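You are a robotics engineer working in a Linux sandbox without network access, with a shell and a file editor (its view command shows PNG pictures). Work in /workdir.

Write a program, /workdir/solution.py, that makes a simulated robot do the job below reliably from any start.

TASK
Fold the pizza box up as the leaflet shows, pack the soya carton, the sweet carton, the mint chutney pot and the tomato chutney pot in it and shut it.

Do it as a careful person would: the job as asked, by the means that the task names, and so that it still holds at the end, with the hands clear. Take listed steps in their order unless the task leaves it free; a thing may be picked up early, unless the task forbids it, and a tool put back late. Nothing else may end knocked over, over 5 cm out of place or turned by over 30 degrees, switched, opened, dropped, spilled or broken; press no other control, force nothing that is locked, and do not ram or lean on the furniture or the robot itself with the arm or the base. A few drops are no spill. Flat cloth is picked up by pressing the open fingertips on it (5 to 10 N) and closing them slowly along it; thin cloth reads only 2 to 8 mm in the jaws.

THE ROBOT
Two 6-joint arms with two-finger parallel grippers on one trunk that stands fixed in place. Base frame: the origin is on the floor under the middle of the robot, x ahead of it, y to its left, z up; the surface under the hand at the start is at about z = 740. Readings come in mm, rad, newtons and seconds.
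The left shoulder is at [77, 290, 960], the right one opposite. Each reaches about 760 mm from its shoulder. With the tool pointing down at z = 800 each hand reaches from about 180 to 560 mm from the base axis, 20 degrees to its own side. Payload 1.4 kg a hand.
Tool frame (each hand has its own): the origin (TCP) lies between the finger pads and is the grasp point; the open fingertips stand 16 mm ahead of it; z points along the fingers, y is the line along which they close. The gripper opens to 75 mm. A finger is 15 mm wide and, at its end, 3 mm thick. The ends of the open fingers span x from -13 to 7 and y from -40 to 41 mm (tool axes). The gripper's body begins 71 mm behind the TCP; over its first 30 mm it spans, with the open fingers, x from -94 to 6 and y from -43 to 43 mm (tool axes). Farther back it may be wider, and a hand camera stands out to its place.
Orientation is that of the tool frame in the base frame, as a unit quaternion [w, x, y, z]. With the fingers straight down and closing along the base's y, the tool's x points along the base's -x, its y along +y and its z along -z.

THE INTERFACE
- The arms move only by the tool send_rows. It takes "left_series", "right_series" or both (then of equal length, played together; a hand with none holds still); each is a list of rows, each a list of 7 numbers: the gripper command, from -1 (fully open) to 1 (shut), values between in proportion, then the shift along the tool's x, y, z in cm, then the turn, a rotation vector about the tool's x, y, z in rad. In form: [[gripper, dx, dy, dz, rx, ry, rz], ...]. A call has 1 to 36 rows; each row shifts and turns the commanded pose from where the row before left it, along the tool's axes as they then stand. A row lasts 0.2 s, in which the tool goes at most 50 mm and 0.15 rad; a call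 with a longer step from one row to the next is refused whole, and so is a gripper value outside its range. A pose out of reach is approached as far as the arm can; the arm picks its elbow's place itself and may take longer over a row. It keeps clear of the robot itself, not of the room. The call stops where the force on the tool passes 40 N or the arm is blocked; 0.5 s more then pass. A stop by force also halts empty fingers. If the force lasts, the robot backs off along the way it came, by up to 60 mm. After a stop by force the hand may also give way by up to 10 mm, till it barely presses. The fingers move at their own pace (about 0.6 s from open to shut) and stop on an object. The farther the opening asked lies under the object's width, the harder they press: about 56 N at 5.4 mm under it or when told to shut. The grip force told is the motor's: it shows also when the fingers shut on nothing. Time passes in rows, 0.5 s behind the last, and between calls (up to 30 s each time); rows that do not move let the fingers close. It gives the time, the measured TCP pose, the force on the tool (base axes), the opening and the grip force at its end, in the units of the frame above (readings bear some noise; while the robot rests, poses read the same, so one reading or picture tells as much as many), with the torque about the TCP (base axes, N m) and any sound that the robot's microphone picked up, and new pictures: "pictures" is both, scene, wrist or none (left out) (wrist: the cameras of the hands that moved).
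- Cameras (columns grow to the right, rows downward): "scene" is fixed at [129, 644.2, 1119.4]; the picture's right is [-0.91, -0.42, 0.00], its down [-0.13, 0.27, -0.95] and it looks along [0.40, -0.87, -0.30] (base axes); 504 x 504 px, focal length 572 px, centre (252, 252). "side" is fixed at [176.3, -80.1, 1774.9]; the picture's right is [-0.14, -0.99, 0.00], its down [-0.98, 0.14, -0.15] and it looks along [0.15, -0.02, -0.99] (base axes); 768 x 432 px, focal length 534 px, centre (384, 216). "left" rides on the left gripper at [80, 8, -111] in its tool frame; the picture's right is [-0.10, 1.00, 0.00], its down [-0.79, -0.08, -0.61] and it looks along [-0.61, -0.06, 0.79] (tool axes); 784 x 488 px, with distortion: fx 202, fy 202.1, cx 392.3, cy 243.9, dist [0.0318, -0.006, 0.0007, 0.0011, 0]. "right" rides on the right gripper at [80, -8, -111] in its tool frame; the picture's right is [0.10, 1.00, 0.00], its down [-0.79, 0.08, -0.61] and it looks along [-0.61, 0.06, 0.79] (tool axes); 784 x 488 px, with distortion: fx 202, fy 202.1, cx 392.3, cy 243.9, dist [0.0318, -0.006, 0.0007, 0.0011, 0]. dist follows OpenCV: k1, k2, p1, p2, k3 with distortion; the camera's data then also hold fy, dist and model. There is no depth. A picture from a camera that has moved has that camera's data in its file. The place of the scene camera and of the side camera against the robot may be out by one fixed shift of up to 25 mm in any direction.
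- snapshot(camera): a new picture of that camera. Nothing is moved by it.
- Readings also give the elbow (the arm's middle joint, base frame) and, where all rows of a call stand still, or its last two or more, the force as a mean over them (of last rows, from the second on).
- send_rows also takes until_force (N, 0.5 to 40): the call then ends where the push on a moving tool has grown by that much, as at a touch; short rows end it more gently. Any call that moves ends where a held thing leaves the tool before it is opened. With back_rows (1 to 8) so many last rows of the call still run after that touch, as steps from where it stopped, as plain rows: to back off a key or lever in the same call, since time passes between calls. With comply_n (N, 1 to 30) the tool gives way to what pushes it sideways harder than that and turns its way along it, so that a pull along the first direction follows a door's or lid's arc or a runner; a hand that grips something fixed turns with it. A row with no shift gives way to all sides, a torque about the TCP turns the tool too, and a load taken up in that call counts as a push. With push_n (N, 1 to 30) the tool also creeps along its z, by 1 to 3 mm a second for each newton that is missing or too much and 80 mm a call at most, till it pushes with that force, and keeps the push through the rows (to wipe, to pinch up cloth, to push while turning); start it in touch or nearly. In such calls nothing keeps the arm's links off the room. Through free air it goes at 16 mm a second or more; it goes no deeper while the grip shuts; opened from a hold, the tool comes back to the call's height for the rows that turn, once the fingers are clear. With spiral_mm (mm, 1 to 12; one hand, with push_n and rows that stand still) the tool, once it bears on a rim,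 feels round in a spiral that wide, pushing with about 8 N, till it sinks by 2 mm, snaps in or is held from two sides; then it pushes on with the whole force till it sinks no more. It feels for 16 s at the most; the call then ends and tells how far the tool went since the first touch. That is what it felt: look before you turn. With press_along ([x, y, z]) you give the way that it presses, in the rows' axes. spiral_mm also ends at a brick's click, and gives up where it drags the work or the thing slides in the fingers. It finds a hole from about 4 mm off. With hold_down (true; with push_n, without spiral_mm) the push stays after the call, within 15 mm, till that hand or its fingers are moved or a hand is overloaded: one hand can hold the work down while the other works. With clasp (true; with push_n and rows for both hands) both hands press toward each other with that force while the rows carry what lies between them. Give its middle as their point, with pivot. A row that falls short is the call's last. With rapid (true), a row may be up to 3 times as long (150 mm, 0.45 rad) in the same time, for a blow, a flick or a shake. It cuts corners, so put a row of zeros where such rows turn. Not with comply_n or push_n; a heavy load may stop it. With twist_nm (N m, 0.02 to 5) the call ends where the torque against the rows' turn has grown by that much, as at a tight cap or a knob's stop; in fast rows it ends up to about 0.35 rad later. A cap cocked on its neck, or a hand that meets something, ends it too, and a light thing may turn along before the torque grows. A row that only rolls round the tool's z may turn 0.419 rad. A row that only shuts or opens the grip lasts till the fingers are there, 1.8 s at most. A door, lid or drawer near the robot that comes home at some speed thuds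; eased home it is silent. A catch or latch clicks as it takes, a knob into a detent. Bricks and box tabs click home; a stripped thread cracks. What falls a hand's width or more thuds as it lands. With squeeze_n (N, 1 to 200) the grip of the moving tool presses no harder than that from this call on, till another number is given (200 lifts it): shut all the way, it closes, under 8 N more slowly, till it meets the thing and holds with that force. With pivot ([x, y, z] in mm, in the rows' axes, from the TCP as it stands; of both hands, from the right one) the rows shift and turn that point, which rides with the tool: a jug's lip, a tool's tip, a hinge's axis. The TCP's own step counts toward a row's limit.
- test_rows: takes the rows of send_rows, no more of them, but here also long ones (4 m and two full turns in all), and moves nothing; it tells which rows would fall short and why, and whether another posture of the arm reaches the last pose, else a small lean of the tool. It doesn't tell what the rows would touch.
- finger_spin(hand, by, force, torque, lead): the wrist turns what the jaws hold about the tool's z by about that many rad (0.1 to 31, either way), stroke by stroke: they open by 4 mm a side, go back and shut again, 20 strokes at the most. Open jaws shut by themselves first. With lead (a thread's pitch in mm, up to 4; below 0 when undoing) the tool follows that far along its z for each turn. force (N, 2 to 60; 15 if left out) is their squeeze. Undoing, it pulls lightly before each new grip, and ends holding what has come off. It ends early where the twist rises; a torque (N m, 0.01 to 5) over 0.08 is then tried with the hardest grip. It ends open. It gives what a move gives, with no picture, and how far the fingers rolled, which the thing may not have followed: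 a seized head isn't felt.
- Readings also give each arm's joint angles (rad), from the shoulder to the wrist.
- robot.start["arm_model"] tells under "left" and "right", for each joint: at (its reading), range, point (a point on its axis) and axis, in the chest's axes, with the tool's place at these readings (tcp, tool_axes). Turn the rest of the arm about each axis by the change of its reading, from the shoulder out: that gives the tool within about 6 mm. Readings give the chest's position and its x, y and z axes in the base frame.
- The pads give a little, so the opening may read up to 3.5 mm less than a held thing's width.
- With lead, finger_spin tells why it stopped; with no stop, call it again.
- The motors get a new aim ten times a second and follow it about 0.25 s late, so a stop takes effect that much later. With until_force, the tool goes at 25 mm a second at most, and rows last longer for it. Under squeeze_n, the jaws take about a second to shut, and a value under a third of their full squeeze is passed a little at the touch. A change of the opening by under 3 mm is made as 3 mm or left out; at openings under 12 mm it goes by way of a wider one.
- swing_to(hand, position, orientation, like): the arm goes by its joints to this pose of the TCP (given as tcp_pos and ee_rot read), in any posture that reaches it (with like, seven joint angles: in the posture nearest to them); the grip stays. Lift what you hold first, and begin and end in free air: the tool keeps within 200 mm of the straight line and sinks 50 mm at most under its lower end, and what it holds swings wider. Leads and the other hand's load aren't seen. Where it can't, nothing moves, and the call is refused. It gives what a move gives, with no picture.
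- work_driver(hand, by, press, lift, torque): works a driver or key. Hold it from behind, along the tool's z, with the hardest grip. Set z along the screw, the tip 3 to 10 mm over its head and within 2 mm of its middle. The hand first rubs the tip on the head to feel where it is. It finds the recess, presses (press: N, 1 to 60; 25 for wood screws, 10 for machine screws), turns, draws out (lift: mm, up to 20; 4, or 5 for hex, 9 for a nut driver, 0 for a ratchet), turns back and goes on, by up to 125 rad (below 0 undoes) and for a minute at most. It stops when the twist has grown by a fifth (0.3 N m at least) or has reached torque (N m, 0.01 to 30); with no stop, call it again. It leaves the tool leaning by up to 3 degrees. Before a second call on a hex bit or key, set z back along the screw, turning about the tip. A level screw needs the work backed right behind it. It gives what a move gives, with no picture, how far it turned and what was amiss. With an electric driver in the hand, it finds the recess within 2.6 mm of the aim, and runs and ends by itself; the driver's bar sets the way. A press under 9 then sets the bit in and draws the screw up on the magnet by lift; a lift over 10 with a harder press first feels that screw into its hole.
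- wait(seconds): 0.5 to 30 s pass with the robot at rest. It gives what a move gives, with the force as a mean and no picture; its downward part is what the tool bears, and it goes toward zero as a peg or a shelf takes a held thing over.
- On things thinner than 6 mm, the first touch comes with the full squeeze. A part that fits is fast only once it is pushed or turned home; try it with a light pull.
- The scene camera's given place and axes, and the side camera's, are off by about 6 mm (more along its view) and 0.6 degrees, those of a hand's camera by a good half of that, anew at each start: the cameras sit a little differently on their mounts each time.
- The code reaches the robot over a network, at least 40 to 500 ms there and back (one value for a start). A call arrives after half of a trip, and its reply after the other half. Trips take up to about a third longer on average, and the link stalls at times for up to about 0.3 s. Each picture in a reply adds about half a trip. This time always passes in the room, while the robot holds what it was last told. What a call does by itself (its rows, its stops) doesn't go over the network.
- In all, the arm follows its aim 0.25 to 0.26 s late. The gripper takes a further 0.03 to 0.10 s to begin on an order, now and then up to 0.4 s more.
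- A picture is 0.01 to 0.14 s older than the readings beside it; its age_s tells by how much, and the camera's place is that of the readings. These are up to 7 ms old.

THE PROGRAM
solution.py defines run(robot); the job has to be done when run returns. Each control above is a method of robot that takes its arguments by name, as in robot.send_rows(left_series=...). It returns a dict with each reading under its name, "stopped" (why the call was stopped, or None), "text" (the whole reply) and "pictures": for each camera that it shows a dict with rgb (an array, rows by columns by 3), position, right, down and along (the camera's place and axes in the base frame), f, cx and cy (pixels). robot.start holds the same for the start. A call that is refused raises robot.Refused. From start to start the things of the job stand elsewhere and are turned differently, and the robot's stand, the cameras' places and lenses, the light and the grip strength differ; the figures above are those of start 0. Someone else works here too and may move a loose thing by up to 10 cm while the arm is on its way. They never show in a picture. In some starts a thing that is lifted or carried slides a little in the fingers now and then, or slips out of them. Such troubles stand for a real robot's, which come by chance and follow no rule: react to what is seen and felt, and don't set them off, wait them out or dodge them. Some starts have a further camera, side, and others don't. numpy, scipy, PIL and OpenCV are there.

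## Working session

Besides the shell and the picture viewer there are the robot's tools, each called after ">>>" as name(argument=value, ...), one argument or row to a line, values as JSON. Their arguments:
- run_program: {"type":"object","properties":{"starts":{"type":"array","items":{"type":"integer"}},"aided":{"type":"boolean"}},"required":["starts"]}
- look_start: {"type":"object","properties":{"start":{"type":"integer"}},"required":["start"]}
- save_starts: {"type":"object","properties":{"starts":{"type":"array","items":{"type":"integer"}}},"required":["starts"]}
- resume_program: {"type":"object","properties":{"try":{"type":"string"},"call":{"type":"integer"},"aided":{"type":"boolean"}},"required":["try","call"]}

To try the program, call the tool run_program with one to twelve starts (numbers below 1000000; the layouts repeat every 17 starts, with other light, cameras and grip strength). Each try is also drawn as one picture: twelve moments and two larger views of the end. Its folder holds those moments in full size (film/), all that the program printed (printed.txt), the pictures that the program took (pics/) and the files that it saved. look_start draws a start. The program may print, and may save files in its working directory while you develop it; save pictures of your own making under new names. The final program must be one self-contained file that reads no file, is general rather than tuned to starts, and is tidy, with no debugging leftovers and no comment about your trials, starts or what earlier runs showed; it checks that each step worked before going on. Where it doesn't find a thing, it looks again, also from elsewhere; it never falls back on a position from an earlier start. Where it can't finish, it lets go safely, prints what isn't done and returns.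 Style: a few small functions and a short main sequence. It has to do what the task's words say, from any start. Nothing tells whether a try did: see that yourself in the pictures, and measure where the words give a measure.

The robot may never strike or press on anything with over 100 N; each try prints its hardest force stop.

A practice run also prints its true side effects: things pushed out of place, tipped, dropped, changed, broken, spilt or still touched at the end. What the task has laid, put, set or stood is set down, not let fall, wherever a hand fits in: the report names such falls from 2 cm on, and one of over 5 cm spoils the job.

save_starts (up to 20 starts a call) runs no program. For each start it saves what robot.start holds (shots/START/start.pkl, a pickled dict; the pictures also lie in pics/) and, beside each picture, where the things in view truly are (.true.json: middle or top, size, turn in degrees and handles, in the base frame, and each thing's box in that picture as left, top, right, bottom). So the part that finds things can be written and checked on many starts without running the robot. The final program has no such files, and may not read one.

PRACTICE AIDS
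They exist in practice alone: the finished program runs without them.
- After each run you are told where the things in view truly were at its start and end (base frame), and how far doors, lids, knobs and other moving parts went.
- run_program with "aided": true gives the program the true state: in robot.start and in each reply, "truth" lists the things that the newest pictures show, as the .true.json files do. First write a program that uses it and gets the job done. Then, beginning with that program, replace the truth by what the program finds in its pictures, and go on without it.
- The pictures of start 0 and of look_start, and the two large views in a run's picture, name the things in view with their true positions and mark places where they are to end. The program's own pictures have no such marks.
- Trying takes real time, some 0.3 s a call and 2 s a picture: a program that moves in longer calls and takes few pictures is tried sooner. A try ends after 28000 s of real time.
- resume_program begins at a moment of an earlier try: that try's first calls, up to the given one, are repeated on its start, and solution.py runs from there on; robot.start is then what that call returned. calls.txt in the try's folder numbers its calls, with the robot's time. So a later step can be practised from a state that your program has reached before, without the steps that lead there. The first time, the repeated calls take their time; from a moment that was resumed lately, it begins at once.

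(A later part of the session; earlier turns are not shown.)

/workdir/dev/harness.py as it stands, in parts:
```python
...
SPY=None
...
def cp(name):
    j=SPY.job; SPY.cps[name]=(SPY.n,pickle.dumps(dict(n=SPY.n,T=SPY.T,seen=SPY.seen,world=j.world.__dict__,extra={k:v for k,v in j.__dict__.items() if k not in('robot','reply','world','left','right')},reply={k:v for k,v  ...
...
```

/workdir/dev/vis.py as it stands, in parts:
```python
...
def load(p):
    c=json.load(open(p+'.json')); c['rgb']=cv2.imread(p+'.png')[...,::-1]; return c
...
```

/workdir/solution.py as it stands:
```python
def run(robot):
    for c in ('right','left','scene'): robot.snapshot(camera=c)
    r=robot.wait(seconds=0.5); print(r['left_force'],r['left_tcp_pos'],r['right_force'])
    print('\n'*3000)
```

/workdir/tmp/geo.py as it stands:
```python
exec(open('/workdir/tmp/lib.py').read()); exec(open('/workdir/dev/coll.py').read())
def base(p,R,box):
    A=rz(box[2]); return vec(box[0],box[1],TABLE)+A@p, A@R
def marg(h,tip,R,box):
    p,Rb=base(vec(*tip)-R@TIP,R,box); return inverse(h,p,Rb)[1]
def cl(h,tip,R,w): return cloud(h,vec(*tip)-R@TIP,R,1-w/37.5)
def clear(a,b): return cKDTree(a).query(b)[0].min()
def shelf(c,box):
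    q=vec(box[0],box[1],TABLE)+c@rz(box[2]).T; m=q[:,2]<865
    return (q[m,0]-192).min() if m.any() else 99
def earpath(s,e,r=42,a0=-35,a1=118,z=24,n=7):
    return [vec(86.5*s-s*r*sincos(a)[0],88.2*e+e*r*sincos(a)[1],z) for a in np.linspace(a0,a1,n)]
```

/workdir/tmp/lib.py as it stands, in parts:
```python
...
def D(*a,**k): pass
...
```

```bash
cd /workdir && cat src/f_*.py src/g_*.py src/h_*.py
```

```text
# ---------------------------------------------------------------- finding and moving the box

VIEWS = {'right': [((360, -200, 900), (180, 20, 180)), ((390, -140, 850), (115, 15, 90)), ((290, -160, 840), (135, 10, 0)),
                   ((430, -260, 840), (200, 25, 200)), ((380, -300, 850), (260, 15, 270)), ((300, -260, 830), (230, 5, 0))],
         'left': [((330, 60, 900), (130, 20, 130)), ((380, 20, 850), (80, 25, 110)), ((270, 60, 850), (70, 12, 0)),
                  ((370, 70, 860), (120, 5, 90)), ((280, 0, 840), (170, 10, 120)), ((300, -30, 840), (210, 15, 120))]}
CLEAR = 62.0                # a fingertip this high passes over the walls


def survey(arm, turns):
    """Looks at the flat blank from several sides, which also shows the arm's flaws."""
    world = arm.world
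    before = world.state.copy(), world.spread.copy()
    for enough in (5, 3):
        world.state, world.spread = (part.copy() for part in before)
        pictures = [arm.picture(tip_at(point, down(*way), OPEN), height=0) for point, way in VIEWS[arm.hand]]
        world.learn_fingertips(pictures)
        seen = 0
        for picture in pictures:
            if not seen:
                world.search(picture, turns)
            seen += world.see(picture, 80)
            D('view', sum(world.support.values()), world.state[:3], quiet=True)  #dev
        if seen >= enough:
            return
    raise Stuck('the blank was not found')


def overhead(arm, x, y, height=300):
    """The aim that has a hand's camera look down on a point of the box, with the whole box in its view."""
    lean = 27 if arm.hand == 'left' else 0
    return arm.job.aim(vec(x, y, 0) + rx(lean) @ (height * EZ), rx(lean) @ down(0, lean / 5), OPEN, on=vec(80, 0, -111))


def look(arm, *views):
    """Finds the box, and the angles of the creases that are in doubt; a further view is taken only if need be."""
    world, (point, way) = arm.world, VIEWS[arm.hand][0]
    for view in (*views, overhead(arm, 55, 20), tip_at(point, down(*way), OPEN), overhead(arm, 80, 90, 330)):
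        if arm.margin(view) < 0.02:
            continue
        picture, state = arm.picture(view), world.state.copy()
        world.search(picture, np.arange(-20, 21, 4.0))
        if world.see(picture, 70):
            if world.doubts.max() >= UNSURE:
                world.read_creases(picture)
                world.see(picture, 70)
            D('look', sum(world.support.values()), world.state[:3], *[f'{n}:{a:.0f}' for n, a, d in zip(CREASES, world.angles, world.doubts) if n in NEW])  #dev
            NEW.clear()  #dev
            return picture
        D('blind', sum(world.support.values()), world.state[:3])  #dev
        world.state = state
    raise Stuck('the box is out of sight')


def come_down(arm, point, R, jaws, height=CLEAR + 10):
    """Brings the fingertips straight down to a point of the box frame, without touching anything."""
    high, low = arm.job.aim((point[0], point[1], height), R, jaws), arm.job.aim(point, R, jaws)
    arm.travel(high, squeeze_n=200)
    arm.settle(high, 3)
    arm.move(low, step=15, free=True)
    arm.settle(low, 2)


def pin(arm, x, y, R, jaws=OPEN, press=20.0):
    """Holds the box's floor down on the table with the fingertips."""
    come_down(arm, (x, y, 12), R, jaws)
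    arm.move(arm.job.aim((x, y, 0.5), R), arm.job.aim((x, y, 2.5), R, force=-press * EZ), step=4)


def unpin(arm):
    p, R = arm.pose()
    arm.move(Aim(p, R), Aim(p + 8 * EZ, R), step=4)
    arm.move(Aim(p + 75 * EZ, R), step=20, free=True)


def drag_box(arm, goal, within=9.0):
    """Drags the box by its floor to a place and heading, unless it lies there within so many mm."""
    world = arm.world
    for _ in range(6):
        miss = vec(*(goal[:2] - world.state[:2]), wrap(goal[2] - world.state[2]))
        if np.abs(miss * (1, 1, 3)).max() < within:
            return
        turn = np.clip(miss[2], -50, 50)
        R = down(miss[2] - turn, 5)
        pin(arm, 0, 15, R, press=10)
        world.state[:3] += (*miss[:2], turn)
        pull = vec(*miss[:2], 0) @ world.axes
        arm.move(arm.job.aim((0, 15, 2.5), R, force=2.5 * pull / max(10, np.linalg.norm(pull)) - 10 * EZ), step=12, turn=0.05)
        unpin(arm)
        look(arm)
        within += 1.5
    raise Stuck('the box does not slide')


# ---------------------------------------------------------------- creasing with one hand

PRESS = 24.0
HAND_LENGTH = 256.0         # from the wrist to the fingertips
WRIST_TORQUE = 3800.0       # N mm that the wrist bears without being taken for blocked


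class Straddle:
    """A hand whose inner finger stands on the card and holds it down, while its outer finger moves a panel.

    `out` is the heading from the inner to the outer finger. A positive lean raises the outer finger.
    """

    def __init__(self, arm, foot, out):
        self.arm, self.job, self.foot, self.out = arm, arm.job, vec(foot[0], foot[1], 2.5), out
        self.sense = min((1, -1), key=lambda s: abs(arm.solve(*self.job.aim(self.foot, down(out + 90 * s))[:2])[0][5]))

    def aim(self, lean, width, jaws=None, lift=None, drag=2.0):
        """The aim at this lean and width of the jaws: pressing as hard as the wrist bears, or else lifted."""
        out, (s, c) = self.out, sincos(lean)
        press = min(PRESS, (WRIST_TORQUE - drag * HAND_LENGTH * c) / (HAND_LENGTH * abs(s) + width * c / 2 + 1))
        force = -press * EZ - drag * rz(out) @ EX if lift is None else NO_FORCE
        return self.job.aim(self.foot + (lift or 0) * EZ, down(out + 90 * self.sense, -lean, out), jaws, force,
                            TIP - self.sense * width / 2 * EY)

    def say(self, tag):  #dev
        D(tag, *[(self.arm.point(TIP + k * self.sense * self.arm.width / 2 * EY) - self.foot) @ rz(self.out) for k in (-1, 1)], 'w', self.arm.width, round(self.arm.grip), 'F', round(np.linalg.norm(self.job.reply[self.arm.hand + '_force'])), quiet=True)  #dev

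    def lean(self):
        return np.degrees(np.arcsin(self.sense * self.arm.pose()[1][2, 1]))

    def plant(self, lean=1):
        high, low = (self.aim(lean, OPEN, OPEN, lift=lift) for lift in (CLEAR, 7))
        self.arm.travel(high, height=0)
        self.arm.settle(high, 3)
        self.arm.move(low, step=15, free=True)
        self.arm.settle(low, 1.5)
        self.arm.move(self.aim(lean, OPEN, lift=-2), self.aim(lean, OPEN), step=4)

    def stand(self, lean, jaws=None, drag=2.0, width=None, **options):
        """Leans about the planted finger and works the jaws."""
        self.arm.move(self.aim(lean, width or self.arm.width, jaws, drag=drag), turn=0.05, **options)

    def close(self, lean, least, squeeze=10):
        """Closes on the panel, keeping the planted finger in its place, till the jaws stand."""
        for _ in range(10):
            width = self.arm.width
            self.stand(lean, least, 3, squeeze_n=squeeze)
            if self.arm.width > width - 1 or self.arm.width < least + 1:
                break
        self.say('close')  #dev

    def lift_edge(self):
        """Takes the edge of a low panel with the very tip of the outer finger and leans over with it; tells if it still has it."""
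        for lean in (-2.5, -3.2, -3.9, -4.6):
            self.stand(lean)
            if self.lean() < -1.9:
                break
        self.close(lean, OPEN - 19)
        self.stand(lean, self.arm.width - 6, 4, squeeze_n=16)
        self.stand(14, None, 5)
        self.say('half')  #dev
        caught = self.arm.grip > 1.5
        self.stand(29, self.arm.width - 9, 4, self.arm.width - 4)
        self.say('first')  #dev
        return caught

    def fold_over(self, least):
        """Takes a raised edge on the outer finger's pad, leans over with it and closes to that width."""
        self.close(-1, least)
        upright = self.arm.width < 2.2 * least + 8
        self.stand(30, least, 3, max(least, self.arm.width - 8))
        self.say('lean')  #dev
        if upright:
            self.close(30, least)

    def leave(self):
        self.stand(min(self.lean(), 10), OPEN, width=OPEN, squeeze_n=200)
        self.arm.move(self.aim(3, OPEN, lift=8), self.aim(0, OPEN, lift=CLEAR), step=15, free=True)


def bend(arm, crease, least, best, place, along=0.0):
    """Works a level crease, at a point along it, till its panel rests at the least angle or more."""
    world, panel, springback = arm.world, PANELS[crease], 62.0
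    hinge, length = panel.at * panel.out + along * np.abs(np.cross(panel.out, EZ)), (panel.outline @ panel.out[:2]).max() - panel.at
    for stroke in range(10):
        drag_box(arm, place, 24)
        rest = world.angle(crease)
        low = rest < 27 or stroke < 2
        inset = min(58, OPEN - 5 - length * (1 if low else sincos(rest - 4)[1]))
        hand, peak = Straddle(arm, hinge - inset * panel.out, heading(panel.out)), min(160, best + springback)
        try:
            hand.plant()
            if low:
                hand.lift_edge()
            else:
                hand.fold_over(inset * sincos(peak)[0] / sincos(peak - 30)[0] - 1.5)
            hand.leave()
        except Stopped:
            arm.withdraw()
        world.expect(crease, 20 + 12 * (stroke > 0) if low else 70, 20)
        look(arm, hand.aim(0, OPEN, OPEN, lift=95).shifted(-45 * world.axes @ panel.out))
        if world.angle(crease) > least:
            return
        if world.angle(crease) > 65:
            springback += best - world.angle(crease)
    raise Stuck(f'the {crease} panel does not stay up')


# ---------------------------------------------------------------- folding with both hands

PACKING_PLACE = vec(365, -100, 182)     # x, y and heading of the box where both hands reach all of it
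ROLLING_PLACE = vec(388, -180, 184)
HEEL = vec(-94, 0, -71)                 # the far lower edge of the gripper's body

# Stations of the hand that works the front: y and z of a fingertip, the lean, the jaws' width and the push along y and z.
RAISE = vec((-211, 5, 28, 75, 0, 0), (-208, 0, 28, 75, 1, -1.5), (-192, 0, 28, 75, 2.5, -1.5), (-192, 10, 28, 75, 2, 0.5),
            (-188, 24, 28, 75, 2.5, 1), (-179, 42, 28, 75, 2.5, 1), (-160, 56, 28, 75, 2.5, 1), (-136, 68, 28, 75, 2, 0.5),
            (-112, 76, 28, 75, 2, 0), (-90, 78, 28, 75, 2, 0), (-125, 76, 28, 75, 0, 0), (-150, 125, 28, 75, 0, 0))
ROLL = vec((-190, 56, 26, 0, 0, 0), (-150, 58, 26, 0, 0, 0), (-128, 68, 26, 0, 1, 0), (-108, 75, 26, 10, 2, 0),
           (-88, 78, 24, 35, 3.5, 0), (-72, 75, 20, 60, 3.5, -1.5), (-60, 65, 15, 65, 2, -3), (-55, 51, 10, 65, 0, -4),
           (-58, 36, 6, 62, -1.5, -5), (-66, 24, 3, 56, -2.5, -5), (-75, 18, 1, 45, -3, -3), (-79, 16, 0, 24, -1, -1))


def sweep_ear(arm, side, end):
    """Sweeps an ear round its upright crease, far enough for it to stay turned in."""
    R = down(0, 22, 45 * end) if side < 0 else down(0, 18, 90 * end)
    way = [vec(side * (86.5 - 46 * s), end * (88.2 + 46 * c), 31 - 8 * max(c, 0)) for s, c in map(sincos, np.arange(-50, 163, 12.5))]
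    way[0] = way[0] + (10 * side * (side > 0), 8 * end, 0)
    come_down(arm, way[0], R, 0)
    arm.move(*(arm.job.aim(station, R) for station in way[1:]), step=8)
    D('ear', arm.point() - way[-1], quiet=True)  #dev
    arm.move(*(arm.job.aim(station, R) for station in (*way[-2:10:-1], way[9])), step=10)
    arm.move(arm.job.aim(way[9] + 55 * EZ, R), step=15, free=True)


def turn_ear(holder, pusher, side, end):
    """One hand holds the box by a side and keeps that upright; the other turns the side's ear."""
    y, lean = (-70, 35) if end > 0 else (50, 25)
    job, point, R = holder.job, (87 * side, y, 10), ry(3 * side) @ down(-90 * end, lean, -90 * end)
    come_down(holder, point, R, 45)
    if 1 < holder.work_jaws(0, 30) < 6:
        holder.move(job.aim(point, R, force=-12 * EZ))
        sweep_ear(pusher, side, end)
        holder.move(job.aim(point, R))
    D('hold', holder.point(), holder.width, holder.grip, quiet=True)  #dev
    holder.withdraw(45, TABLE + 100)


def work_front(holder, pusher, x, table, finger):
    """Holds the floor down and leads a fingertip through stations: finger is 1 for the one nearer the lid, -1 for the other."""
    pin(holder, 28, 50, down(90, 25, 90), press=25)
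    way = [pusher.job.aim((x, y, z), rx(lean) @ down(0, np.interp(y, (-160, -80), (0, 5))), width, (0, *push),
                          TIP - finger * width / 2 * EY) for y, z, lean, width, *push in table]
    pusher.travel(way[0].shifted(60 * EZ), squeeze_n=200)
    pusher.settle(way[0].shifted(60 * EZ), 3)
    pusher.move(way[0], step=15, free=True)
    pusher.settle(way[0], 1.5)
    pusher.follow(*way[1:], step=7)


def pinch_roll(arm):
    """Closes the jaws over the rolled wall near its end, and tells whether its three layers lie between them."""
    aim = arm.job.aim((60, -88.2, 18), down(0, 5), 14)
    for _ in range(3):
        arm.follow(aim, step=7)
        if arm.point()[0] > 52:
            break
        aim = aim.shifted((60 - arm.point()[0]) * arm.world.axes[:, 0])
    arm.work_jaws(0, 30)
    D('pinch', arm.point(), arm.width, arm.grip)  #dev
    return 6.5 < arm.width < 11.5


def pull_box(arm, goal):
    """Slides the box to a place and heading by the wall that the hand pinches."""
    world, point, R = arm.world, arm.point(), arm.world.axes.T @ arm.pose()[1]
    world.state[:3] = goal
    arm.follow(arm.job.aim(point, R), step=12)
    world.state[:2] += (world.axes @ (arm.point() - point))[:2]


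def press_tabs(arm):
    """Leans the gripper's heel on the pinched wall; each pinch lines the tabs up, and as it slackens they go home."""
    job, point, clicks = arm.job, vec(*arm.point()[:2], 16) + 5 * EX, arm.job.clicks
    arm.work_jaws(11)
    arm.follow(job.aim(point + 6 * EZ, down(0, -22)), turn=0.05)
    for press in (22, 27, 27, 32, 34):
        arm.follow(job.aim(point, down(0, -25), force=-press * EZ, at=HEEL), step=3)
        arm.work_jaws(0, 25)
        arm.work_jaws(14)
        D('press', press, arm.point(), vec(*job.reply['left_force']))  #dev
        if job.clicks > clicks:
            break
    arm.follow(job.aim(point + 6 * EZ, down(0, -22), 14), job.aim(point + 22 * EZ, down(0, -10), 45))
    arm.move(job.aim(point + 60 * EZ, down(0, 5), OPEN), step=15)


def lift_lid(holder, lifter):
    """Holds the floor down and swings the back wall upright, with the lid, by a wing that pivots in the jaws."""
    job, wing = holder.job, holder.world.angle('wing+')
    R = down(90, 90 - wing, 0)

    def station(back, lid):
        return job.aim(folded('wing+', vec(106, 275, 0), {'back': back, 'lid': lid, 'wing+': wing}), R, on=8 * EZ)

    pin(holder, 15, -30, rx(30) @ down(0, 10), 0, 14)
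    come_down(lifter, folded('wing+', vec(98, 275, 0), {'wing+': wing}), R, 45)
    if 1 < lifter.work_jaws(0, 20) < 6:
        lifter.move(*(station(back, 5) for back in (5, 15, 30, 45, 60, 75, 91, 75, 60, 45, 38)), step=15)
    D('lifted', lifter.width)  #dev
    lifter.withdraw(30, lifter.pose()[0][2] + 50)
    lifter.move(Aim(*lifter.pose()).shifted(45 * job.world.axes[:, 0]))
    unpin(holder)


def on_lid(job, back, lid, press=0.0):
    """The aim of shut fingers that push the lid from behind: by its far edge while it overhangs, then by its face."""
    R, angles = rx(-30) @ down(0, 12), {'back': back, 'lid': lid}
    if back + lid < 77:
        return job.aim(folded('lid', vec(0, 314.7, -HALF_CARD), angles), R, 0, on=vec(0, 13.8, -19))
    return job.aim(folded('lid', vec(0, 272, -HALF_CARD), angles), R, 0, -press * EZ, on=TIP + np.interp(lid, (30, 90), (3, 0)) * EY)


def tuck_lid(guide, pusher):
    """One hand swings the lid down; the other holds the front wall and, like a shoehorn, guides the flap in behind it."""
    job = guide.job
    come_down(guide, (15, -78, 60), rx(42) @ down(0, 10), 0, 90)
    guide.move(job.aim((15, -78, 48), rx(42) @ down(0, 10), force=-10 * EZ), step=4)
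    start = min(job.world.angle('back') - 14, 20)
    pusher.travel(on_lid(job, start, 5).shifted(job.world.axes @ vec(40, 50, 80)), height=0)
    pusher.move(on_lid(job, start, 5).shifted(job.world.axes @ vec(0, 30, 0)), free=True)
    pusher.move(*(on_lid(job, back, 8) for back in np.linspace(start, 91, 7)), step=20)
    pusher.move(*(on_lid(job, 90, lid) for lid in (20, 35, 50, 61)), step=10)
    D('lid', pusher.point())  #dev
    guide.move(job.aim((15, -74, 50), rx(18) @ down(0, 10), force=-2 * EZ), turn=0.05)
    D('horn', guide.point())  #dev
    pusher.move(*(on_lid(job, 90, lid) for lid in (68, 75, 82)), step=7)
    tucked = pusher.point()[2] < 79
    D('lid', pusher.point())  #dev
    if not tucked:
        pusher.move(on_lid(job, 90, 55), step=10)
    guide.move(Aim(*guide.pose()), *(job.aim(point, rx(25) @ down(0, 10)) for point in ((15, -92, 90), (15, -135, 110))), step=10)
    D('horn out')  #dev
    if tucked:
        pusher.move(on_lid(job, 90, 87), on_lid(job, 90, 90, 3), step=5)
        D('pressed', pusher.point())  #dev
    unpin(pusher)
```

```bash
cd /workdir && cat src/i_*.py src/j_*.py src/k_*.py; cat tmp/lib.py; cat pr
```

```text
# ---------------------------------------------------------------- finding the snacks

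BOARD = 8.0                 # the thickness of the board on which the snacks are served


class Snack(NamedTuple):
    """A carton has a white label in a coloured border, a pot a coloured disc in a white rim; label holds their half sizes."""
    name: str
    size: tuple
    label: tuple
    hues: tuple
    place: tuple            # x, y and the heading of the hand in the box frame

    @property
    def round(self):
        return self.size[0] == self.size[1]

    def outline(self, grow=0.0):
        a, b = vec(*self.label) + grow
        if self.round:
            return a * vec(*[(c, s, 0) for s, c in map(sincos, range(0, 360, 9))])
        corners = vec((a, b, 0), (-a, b, 0), (-a, -b, 0), (a, -b, 0))
        return np.vstack([np.linspace(p, q, 10, endpoint=False) for p, q in zip(corners, np.roll(corners, -1, 0))])


SNACKS = (Snack('soya carton', (100, 52, 32), (44.5, 20.5), (40, 67), (-43, 25, -90)),
          Snack('sweet carton', (72, 42, 24), (31.8, 16.8), (68, 95), (32, 46, 0)),
          Snack('mint chutney pot', (46, 46, 30), (20, 20), (105, 155), (3, -45, -80)),
          Snack('tomato chutney pot', (46, 46, 30), (20, 20), (-5, 32), (45, -9, -110)))


def colour_share(colours, hues):
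    """How fully, from 0 to 1, colours are of a hue."""
    red, green, blue = np.moveaxis(np.log(colours + 4), -1, 0)
    chroma = red - green - 0.05 + 1j * (green - blue - 0.08)
    hue = np.degrees(np.angle(chroma))
    return (((hue > hues[0]) & (hue < hues[1])) * np.clip(2 * np.abs(chroma) - 0.5, 0, 1)).astype(np.float32)


def spot(snack, picture, camera, around, radius):
    """The middle of a snack's top and its heading, near a point that lies at the top's height; None if it isn't there."""
    step, half = 1.5, 38
    grid = table_grid(-radius - 60, radius + 60, -radius - 60, radius + 60, step, 0) + around
    share, best = colour_share(colours_at(picture, project(picture, camera, grid)), snack.hues), (0,)
    for yaw in [0] if snack.round else range(0, 180, 5):
        label, top = (cv2.fillPoly(np.zeros((2 * half + 1,) * 2, np.float32),
                                   [np.round(((snack.outline(grow) @ rz(-yaw))[:, :2] / step + half) * 16).astype(np.int32)], 1, shift=4)
                      for grow in (-0.7, 3.3))
        pattern = ((top - label) / (top - label).sum() - label / label.sum()) * (-1 if snack.round else 1)
        _, score, _, (column, row) = cv2.minMaxLoc(cv2.matchTemplate(share, pattern, cv2.TM_CCORR))
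        best = max(best, (score, *grid[row + half, column + half], yaw))
    SCORE[0] = best[0]  #dev
    return vec(*best[1:]) if best[0] > 0.25 else None


def fit_top(snack, picture, camera, found):
    """Refines what spot found on the label's edge, whose size also tells the height."""
    def cost(change):
        middle = found[:3] + vec(*change[:2], 0) + change[2] * (found[:3] - camera[0]) / (found[2] - camera[0][2])
        rings = vec(snack.outline(1.6), snack.outline(-1.6)) @ rz(-found[3] - change[3]) + middle
        outside, inside = colours_at(picture, project(picture, camera, rings))[..., 2].mean(1)
        return (inside - outside if snack.round else outside - inside), vec(*middle, found[3] + change[3])

    simplex = np.vstack([np.zeros(4), np.diag([1.0, 1.0, 4.0, 2.0])])
    return cost(minimize(lambda change: cost(change)[0], np.zeros(4), method='Nelder-Mead',
                         options=dict(initial_simplex=simplex, xatol=0.05, fatol=0.02)).x)[1]


SCORE = [0]  #dev


# ---------------------------------------------------------------- packing

SNACK_VIEWS = [((350, 170, 950), (170, 12, 170)), ((430, 120, 900), (110, 20, 130)), ((420, 330, 930), (215, 15, 200)),
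               ((270, 230, 920), (165, 0, 0)), ((360, -10, 900), (150, 20, 130))]
SQUEEZE = 10.0


def search_snacks(arm, snacks):
    """Looks over the table till all these snacks have been seen, and notes where they are."""
    missing = list(snacks)
    for point, way in SNACK_VIEWS:
        picture = arm.picture(tip_at(point, down(*way), OPEN))
        for snack in list(missing):
            found = spot(snack, picture, arm.world.camera(picture), vec(400, 170, TABLE + BOARD + snack.size[2]), 360)
            D('search', snack.name[:5], found, '%.2f' % SCORE[0], quiet=True)  #dev
            if found is not None:
                arm.job.snacks[snack] = found
                missing.remove(snack)
        if not missing:
            return
    raise Stuck(f'the {missing[0].name} was not found')


def measure(arm, snack, picture, around, radius):
    """The middle of a snack's top and its heading in a near picture, or None."""
    camera = arm.world.camera(picture)
    found = spot(snack, picture, camera, around[:3], radius)
    found = found if found is None else fit_top(snack, picture, camera, found)
    D('measure', snack.name[:5], found, '%.2f' % SCORE[0], true_item(snack))  #dev
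    return found


def holding(snack, top, yaw, lean, jaws=None):
    """The aim of a hand at this heading and lean that has the middle of a snack's top at a point."""
    return tip_at(top[:3] - 18 * EZ, down(yaw, lean, yaw), jaws)


def berth(world, snack):
    """Where the middle of a snack's top is to lie in the box, and the heading of the hand that sets it down."""
    x, y, yaw = snack.place
    return world.origin + world.axes @ vec(x, y, 2 * HALF_CARD + snack.size[2]), world.state[2] + yaw


def choose_hold(arm, snack):
    """The heading and lean of the hand with which it best reaches both a snack and its berth."""
    top, (goal, goal_yaw) = arm.job.snacks[snack], berth(arm.world, snack)

    def merit(hold):
        aims = holding(snack, top, *hold), holding(snack, goal, goal_yaw, hold[1])
        there, here = (arm.ease(aim, aim.shifted(65 * EZ)) for aim in aims)
        return min(there, here, 0.2) + 0.01 * there - 0.001 * abs(hold[1] - 18)

    yaws = np.arange(0, 360, 30) if snack.round else top[3] + vec(0, 180)
    return max(((yaw, lean) for yaw in yaws for lean in range(6, 35, 4)), key=merit)


def approach(arm, snack):
    """Brings the open hand over a snack, wherever that now lies, and tells the hold to take it with."""
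    snacks = arm.job.snacks
    for _ in range(5):
        yaw, lean = choose_hold(arm, snack)
        picture = arm.picture(holding(snack, snacks[snack], yaw, lean, OPEN).shifted(60 * EZ), height=TABLE + 110, squeeze_n=200)
        before, found = snacks[snack], measure(arm, snack, picture, snacks[snack], 120)
        if found is None:
            search_snacks(arm, [snack])
            continue
        snacks[snack], turn = found, 0 if snack.round else wrap(2 * (found[3] - yaw)) / 2
        if np.linalg.norm(found[:2] - before[:2]) < 18 and abs(turn) < 12:
            return yaw + turn, lean
    raise Stuck(f'the {snack.name} was not found')


def pick(arm, snack, yaw, lean):
    """Takes a snack and lifts it over the height of the walls; tells whether it is in the jaws."""
    top, width = arm.job.snacks[snack].copy(), snack.size[1]
    top[2] = np.clip(top[2] - snack.size[2], TABLE + 2, TABLE + BOARD) + snack.size[2]
    aim = holding(snack, top, yaw, lean, width + 22)
    arm.move(aim.shifted(28 * EZ), step=15, free=True)
    arm.settle(aim.shifted(28 * EZ), 2)
    arm.move(aim, step=12, free=True)
    arm.settle(aim, 1.5)
    if abs(arm.work_jaws(0, SQUEEZE) - width + 2) < 7:
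        D('grasp', arm.width, arm.grip)  #dev
        arm.move(aim.shifted(58 * EZ), step=15, free=True)
    return abs(arm.width - width + 2) < 7


def put(arm, snack, lean):
    """Carries a snack over its berth, sees how it sits in the jaws, and sets it down there."""
    world = arm.world
    goal, yaw = berth(world, snack)
    picture = arm.picture(holding(snack, goal, yaw, lean).shifted(64 * EZ), height=0, step=25)
    p, R = arm.pose()
    held = p + R @ TIP + 18 * EZ
    found = measure(arm, snack, picture, held, 25)
    slid = NO_FORCE if found is None else np.clip(found[:3] - held, (-20, -20, -8), (20, 20, 3))
    world.loosen(4, 1.5)
    if not world.see(picture, 25):
        look(arm)
    D('over', sum(world.support.values()), world.state[:3], 'slid', slid, arm.width)  #dev
    aim = holding(snack, *berth(world, snack), lean).shifted(-slid)
    for height, tolerance in ((60, 2), (36, 1.5), (0, 2)):
        arm.move(aim.shifted(height * EZ), step=12, free=height > 0)
        arm.settle(aim.shifted(height * EZ), tolerance)
    D('down', arm.pose()[0] - aim.p)  #dev
    if arm.pose()[0][2] - aim.p[2] > 12:
        raise Stuck(f'the {snack.name} does not go into the box')
    arm.work_jaws(snack.size[1] + 7)
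    arm.move(Aim(*arm.pose()).shifted(60 * EZ), step=12, free=True)
    arm.job.snacks[snack] = vec(*goal, yaw)


def is_packed(arm, snack, picture):
    """Whether a picture shows a snack standing on the box's floor, clear of where the wings and the flap come down."""
    world = arm.world
    found = measure(arm, snack, picture, berth(world, snack)[0], 60)
    if found is None:
        return False
    arm.job.snacks[snack] = found
    x, y, z = ((snack.outline(4) @ rz(-found[3]) + found[:3] - world.origin) @ world.axes).T
    return np.abs(x).max() < 78 and y.min() > -75 and y.max() < 88 and z[0] < snack.size[2] + 18


def pack_snack(arm, snack):
    for _ in range(5):
        try:
            yaw, lean = approach(arm, snack)
            if pick(arm, snack, yaw, lean):
                put(arm, snack, lean)
            else:
                arm.withdraw(min(OPEN, arm.width + 25), TABLE + 100)
        except Stopped:
            if arm.grip > 2 and arm.width > snack.size[1] - 9:
                raise
            arm.withdraw(OPEN, TABLE + 100)
        if is_packed(arm, snack, look(arm)):
            return
    raise Stuck(f'the {snack.name} could not be packed')


# ---------------------------------------------------------------- the steps

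def room(job):
    """The y up to which the table is free of the snacks and their board."""
    return min(top[1] for top in job.snacks.values()) - 72


def find_things(job):
    for arm in sorted((job.left, job.right), key=lambda arm: -SIDE[arm.hand] * arm.pose()[0][1]):
        arm.swing(arm.home)
    search_snacks(job.left, SNACKS)
    job.left.park()
    if room(job) < -70:
        raise Stuck('the board stands where the box has to be folded')
    survey(job.right, np.arange(0, 360, 6.0))
    drag_box(job.right, vec(388, -205 if room(job) < 80 else -180, 184), 12)
    survey(job.right, np.arange(-8, 9, 4.0))
    job.right.park()
    survey(job.left, np.arange(-8, 9, 4.0))
    for hand in SIDE:
        job.world.trust(hand)
    search_snacks(job.left, SNACKS)
    job.left.park()


def raise_sides(job):
    look(job.right)
    for side in ('side-', 'side+'):
        bend(job.right, side, 82, 87, vec(388, np.clip(room(job) - 225, -215, -180), 184))


def turn_ears(job):
    for holder, pusher, end in ((job.left, job.right, 1), (job.right, job.left, -1)):
        drag_box(job.right, vec(372, np.clip(room(job) - 205, -195, -170), 187))
        job.right.park()
        for side in (-1, 1):
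            turn_ear(holder, pusher, side, end)
            job.world.expect(('back' if end > 0 else 'front') + (' ear+' if side > 0 else ' ear-'), 87, 3)
        job.left.park()
        look(job.right)


def raise_front(job):
    world = job.world
    for _ in range(5):
        drag_box(job.right, ROLLING_PLACE - np.clip(60 - room(job), 0, 48) * EY)
        hand = Straddle(job.right, (0, -130), -90)
        hand.plant()
        caught = hand.lift_edge()
        hand.leave()
        world.expect('inner', 8, 3)
        look(job.right)
        if not caught:
            continue
        work_front(job.right, job.left, 20, RAISE, -1)
        job.left.park()
        unpin(job.right)
        for crease, angle, doubt in (('front', 35, 15), ('top', 10, 5), ('inner', 10, 5)):
            world.expect(crease, angle, doubt)
        look(job.right)
        if world.angle('front') > 25:
            return
    raise Stuck('the front wall does not rise')


def lock_front(job):
    world = job.world
    for _ in range(1):
        drag_box(job.right, ROLLING_PLACE)
        work_front(job.right, job.left, 60, ROLL, 1)
        pinched = pinch_roll(job.left)
        unpin(job.right)
        job.right.park()
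        if pinched:
            pull_box(job.left, PACKING_PLACE + 3 * EZ)
            press_tabs(job.left)
        else:
            job.left.withdraw(OPEN, TABLE + 120)
        job.left.park()
        if job.clicks:
            for crease in ('front', 'top', 'inner', 'front ear+', 'front ear-', 'side+', 'side-'):
                world.expect(crease, 89.6, 0.5)
            look(job.right)
            return
    raise Stuck('the tabs do not click home')


def crease_lid(job):
    for wing in ('wing-', 'wing+'):
        bend(job.right, wing, 83, 88, PACKING_PLACE, 243)
    bend(job.right, 'flap', 75, 85, PACKING_PLACE)


def raise_back(job):
    for _ in range(3):
        drag_box(job.right, PACKING_PLACE)
        job.right.park()
        lift_lid(job.left, job.right)
        job.right.park()
        job.world.expect('back', 30, 12)
        job.world.expect('lid', 3, 4)
        look(job.left)
        if job.world.angle('back') > 15:
            return
    raise Stuck('the back wall does not rise')


def pack_snacks(job):
    for snack in SNACKS:
        pack_snack(job.left, snack)


def shut_lid(job):
    tuck_lid(job.left, job.right)
    job.left.park()
    for crease in ('back', 'lid', 'flap', 'wing+', 'wing-'):
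        job.world.expect(crease, 90, 4)
    look(job.right)
    job.right.park()


STEPS = (('find the blank and the snacks', find_things), ('raise the sides', raise_sides), ('turn the ears in', turn_ears),
         ('raise the front wall', raise_front), ('roll and lock the front wall', lock_front),
         ("crease the lid's wings and flap", crease_lid), ('raise the back wall', raise_back),
         ('pack the snacks', pack_snacks), ('shut the lid', shut_lid))
import glob,json,pickle,time,sys,os
os.chdir('/workdir')
for f in sorted(glob.glob('/workdir/src/[a-z]_*.py')): exec(compile(open(f).read(),f,'exec'))
np.set_printoptions(precision=1,suppress=True,linewidth=170)
def load(p):
    c=json.load(open(p+'.json')); c['rgb']=np.ascontiguousarray(cv2.imread(p+'.png')[...,::-1]); return c
def draw(W,pic,pose=None):
    im=np.ascontiguousarray(pic['rgb'][...,::-1]); pose=pose or W.camera_at_box(pic,W.state)
    for u in project(pic,pose,silhouette(W.angles,pose[0])[2]):
        if np.isfinite(u).all(): cv2.circle(im,tuple((u*8).round().astype(int)),5,(255,0,0),-1,cv2.LINE_AA,3)
    return im
def D(*a,**k): pass
def check_hands(*a): pass
class Mock:
    def __init__(s,r): s.start=r
def restore(run,name):
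    d=glob.glob(f'runs/{run:03d}_*')[0]; st=pickle.loads(pickle.load(open(d+'/cps.pkl','rb'))[name][1]); j=Job(Mock(st['reply'])); j.world.__dict__.update(st['world']); j.__dict__.update(st['extra'])
    for a in(j.left,j.right): a.__dict__.update(st['arms'][a.hand])
    return j
NEW=set()
#!/bin/bash
cd /workdir; d=$(ls -d runs/*|tail -${1:-1}|head -1); echo $d; grep -v '^\s*$' $d/printed.txt | cut -c1-330
```

```bash
cd /workdir && cat tmp/lay.py | head -30; python3 - <<'E'
import json,glob
f=glob.glob('shots/13/pics/*.true.json'); print(f)
t=json.load(open(f[0]))
for x in (t if isinstance(t,list) else t.get('things',t)):
    if 'pizza box ' not in x['name']: print(x)
E
```

```text
exec(open('/workdir/tmp/geo.py').read())
def truth(s):
    o={}
    for f in glob.glob(f'shots/{s}/pics/*.true.json'):
        T=json.load(open(f)); T=T if isinstance(T,list) else T['things']
        for t in T: o[t['name']]=t
    o.setdefault('snack board',dict(centre=[round(v) for v in (vec(*o['sweet carton']['centre'])+o['mint chutney pot']['centre'])/2],size=[130,300],yaw=o['soya carton']['yaw'],fake=1))
    return o
def rect(t):
    a,b=t['size'][0]/2,t['size'][1]/2; P=edge_samples(vec((a,b),(-a,b),(-a,-b),(a,-b)),3)[0]
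    return (P@rz(t['yaw']).T)[:,:2]+t['centre'][:2]
ITEMS=['soya carton','sweet carton','mint chutney pot','tomato chutney pot']
if __name__=='__main__':
  for s in range(17):
    T=truth(s); B=rect(T['snack board']); I=np.vstack([rect(T[n]) for n in ITEMS if n in T]); b=T['pizza box']; s0=vec(*b['centre'][:2],b['yaw']%360)
    g=vec(385,-190,184); d=[cKDTree(B).query((EDGE_POINT@rz(p[2]).T)[:,:2]+p[:2])[0].min() for p in np.linspace(s0,g,12)]
    m=lambda P:P[(P[:,0]>250)&(P[:,0]<500),1].min()
    print(s,'' if 'fake' in T['snack board'] else 'B',s0,T['snack board']['centre'][:2],T['snack board']['yaw'],'board ymin %.0f items %.0f  gap start %.0f min %.0f end %.0f'%(m(B),m(I),d[0],min(d),d[-1]),[n for n in T if 'pizza' not in n and n not in ITEMS+['snack board']], [tuple(int(v) for v in T[n]['centre'][:2]) for n in (ITEMS[1],ITEMS[2])])
['shots/13/pics/000_side.true.json', 'shots/13/pics/000_scene.true.json', 'shots/13/pics/000_right.true.json', 'shots/13/pics/000_left.true.json']
{'name': 'pizza box', 'centre': [392.0, -180.0, 741.0], 'size': [173.0, 183.0, 3.0], 'yaw': -172.0, 'tilt': 0, 'foot_top_z': [740.0, 743.0], 'box': [305, 218, 396, 307]}
{'name': 'soya carton', 'centre': [381.0, 186.0, 764.0], 'size': [100.0, 52.0, 32.0], 'yaw': -101.0, 'tilt': 0, 'foot_top_z': [748.0, 780.0], 'box': [421, 155, 459, 189]}
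{'name': 'sweet carton', 'centre': [459.0, 171.0, 760.0], 'size': [72.0, 42.0, 24.0], 'yaw': -101.0, 'tilt': 0, 'foot_top_z': [748.0, 772.0], 'box': [441, 180, 470, 206]}
{'name': 'mint chutney pot', 'centre': [231.0, 216.0, 763.0], 'size': [46.0, 46.0, 30.0], 'yaw': -101.0, 'tilt': 0, 'foot_top_z': [748.0, 778.0], 'box': [403, 135, 415, 143]}
{'name': 'tomato chutney pot', 'centre': [305.0, 201.0, 763.0], 'size': [46.0, 46.0, 30.0], 'yaw': -101.0, 'tilt': 0, 'foot_top_z': [748.0, 778.0], 'box': [417, 144, 432, 161]}
{'name': 'snack board', 'centre': [344.0, 194.0, 744.0], 'size': [130.0, 300.0, 8.0], 'yaw': -101.0, 'tilt': 0, 'foot_top_z': [740.0, 748.0], 'box': [386, 121, 479, 215]}
```

```bash
cd /workdir && cat >> dev/harness.py <<'E'

def true_item(snack):
    t=SPY.T.get(snack.name)
    return '' if not t else 'T(%.0f,%.0f,%.0f,%.0f t%.0f)'%(*t['centre'][:2],t['foot_top_z'][1],t['yaw']%180,t['tilt'])
E
echo "def true_item(s): return ''" >> tmp/lib.py
cat > dev/all.py <<'E'
LAST=99
def experiment(j):
    for i,(what,step) in enumerate(STEPS):
        if i<getattr(j,'done',0) or i>LAST: continue
        step(j); j.done=i+1; D('=== %d'%i,what,'t=%.0f'%j.reply['t']); cp('s%d'%i)
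E
cat > prs <<'E'
#!/bin/bash
# prs run [from [to]]
cd /workdir; for d in runs/$(printf %03d $1)_*; do echo $d; grep -v '^\s*$' $d/printed.txt | cut -c1-${W:-200} | awk -v a=${2:-0} -v b=${3:-99999} '{n=($1=="##")?(($2=="stopped")?$3:$2):$1; if(n+0>0) m=n+0; if(m>=a&&m<=b) print}'; done
E
chmod +x prs; ./mk all; wc solution.py
```

```text
 1491  8765 70997 solution.py
```

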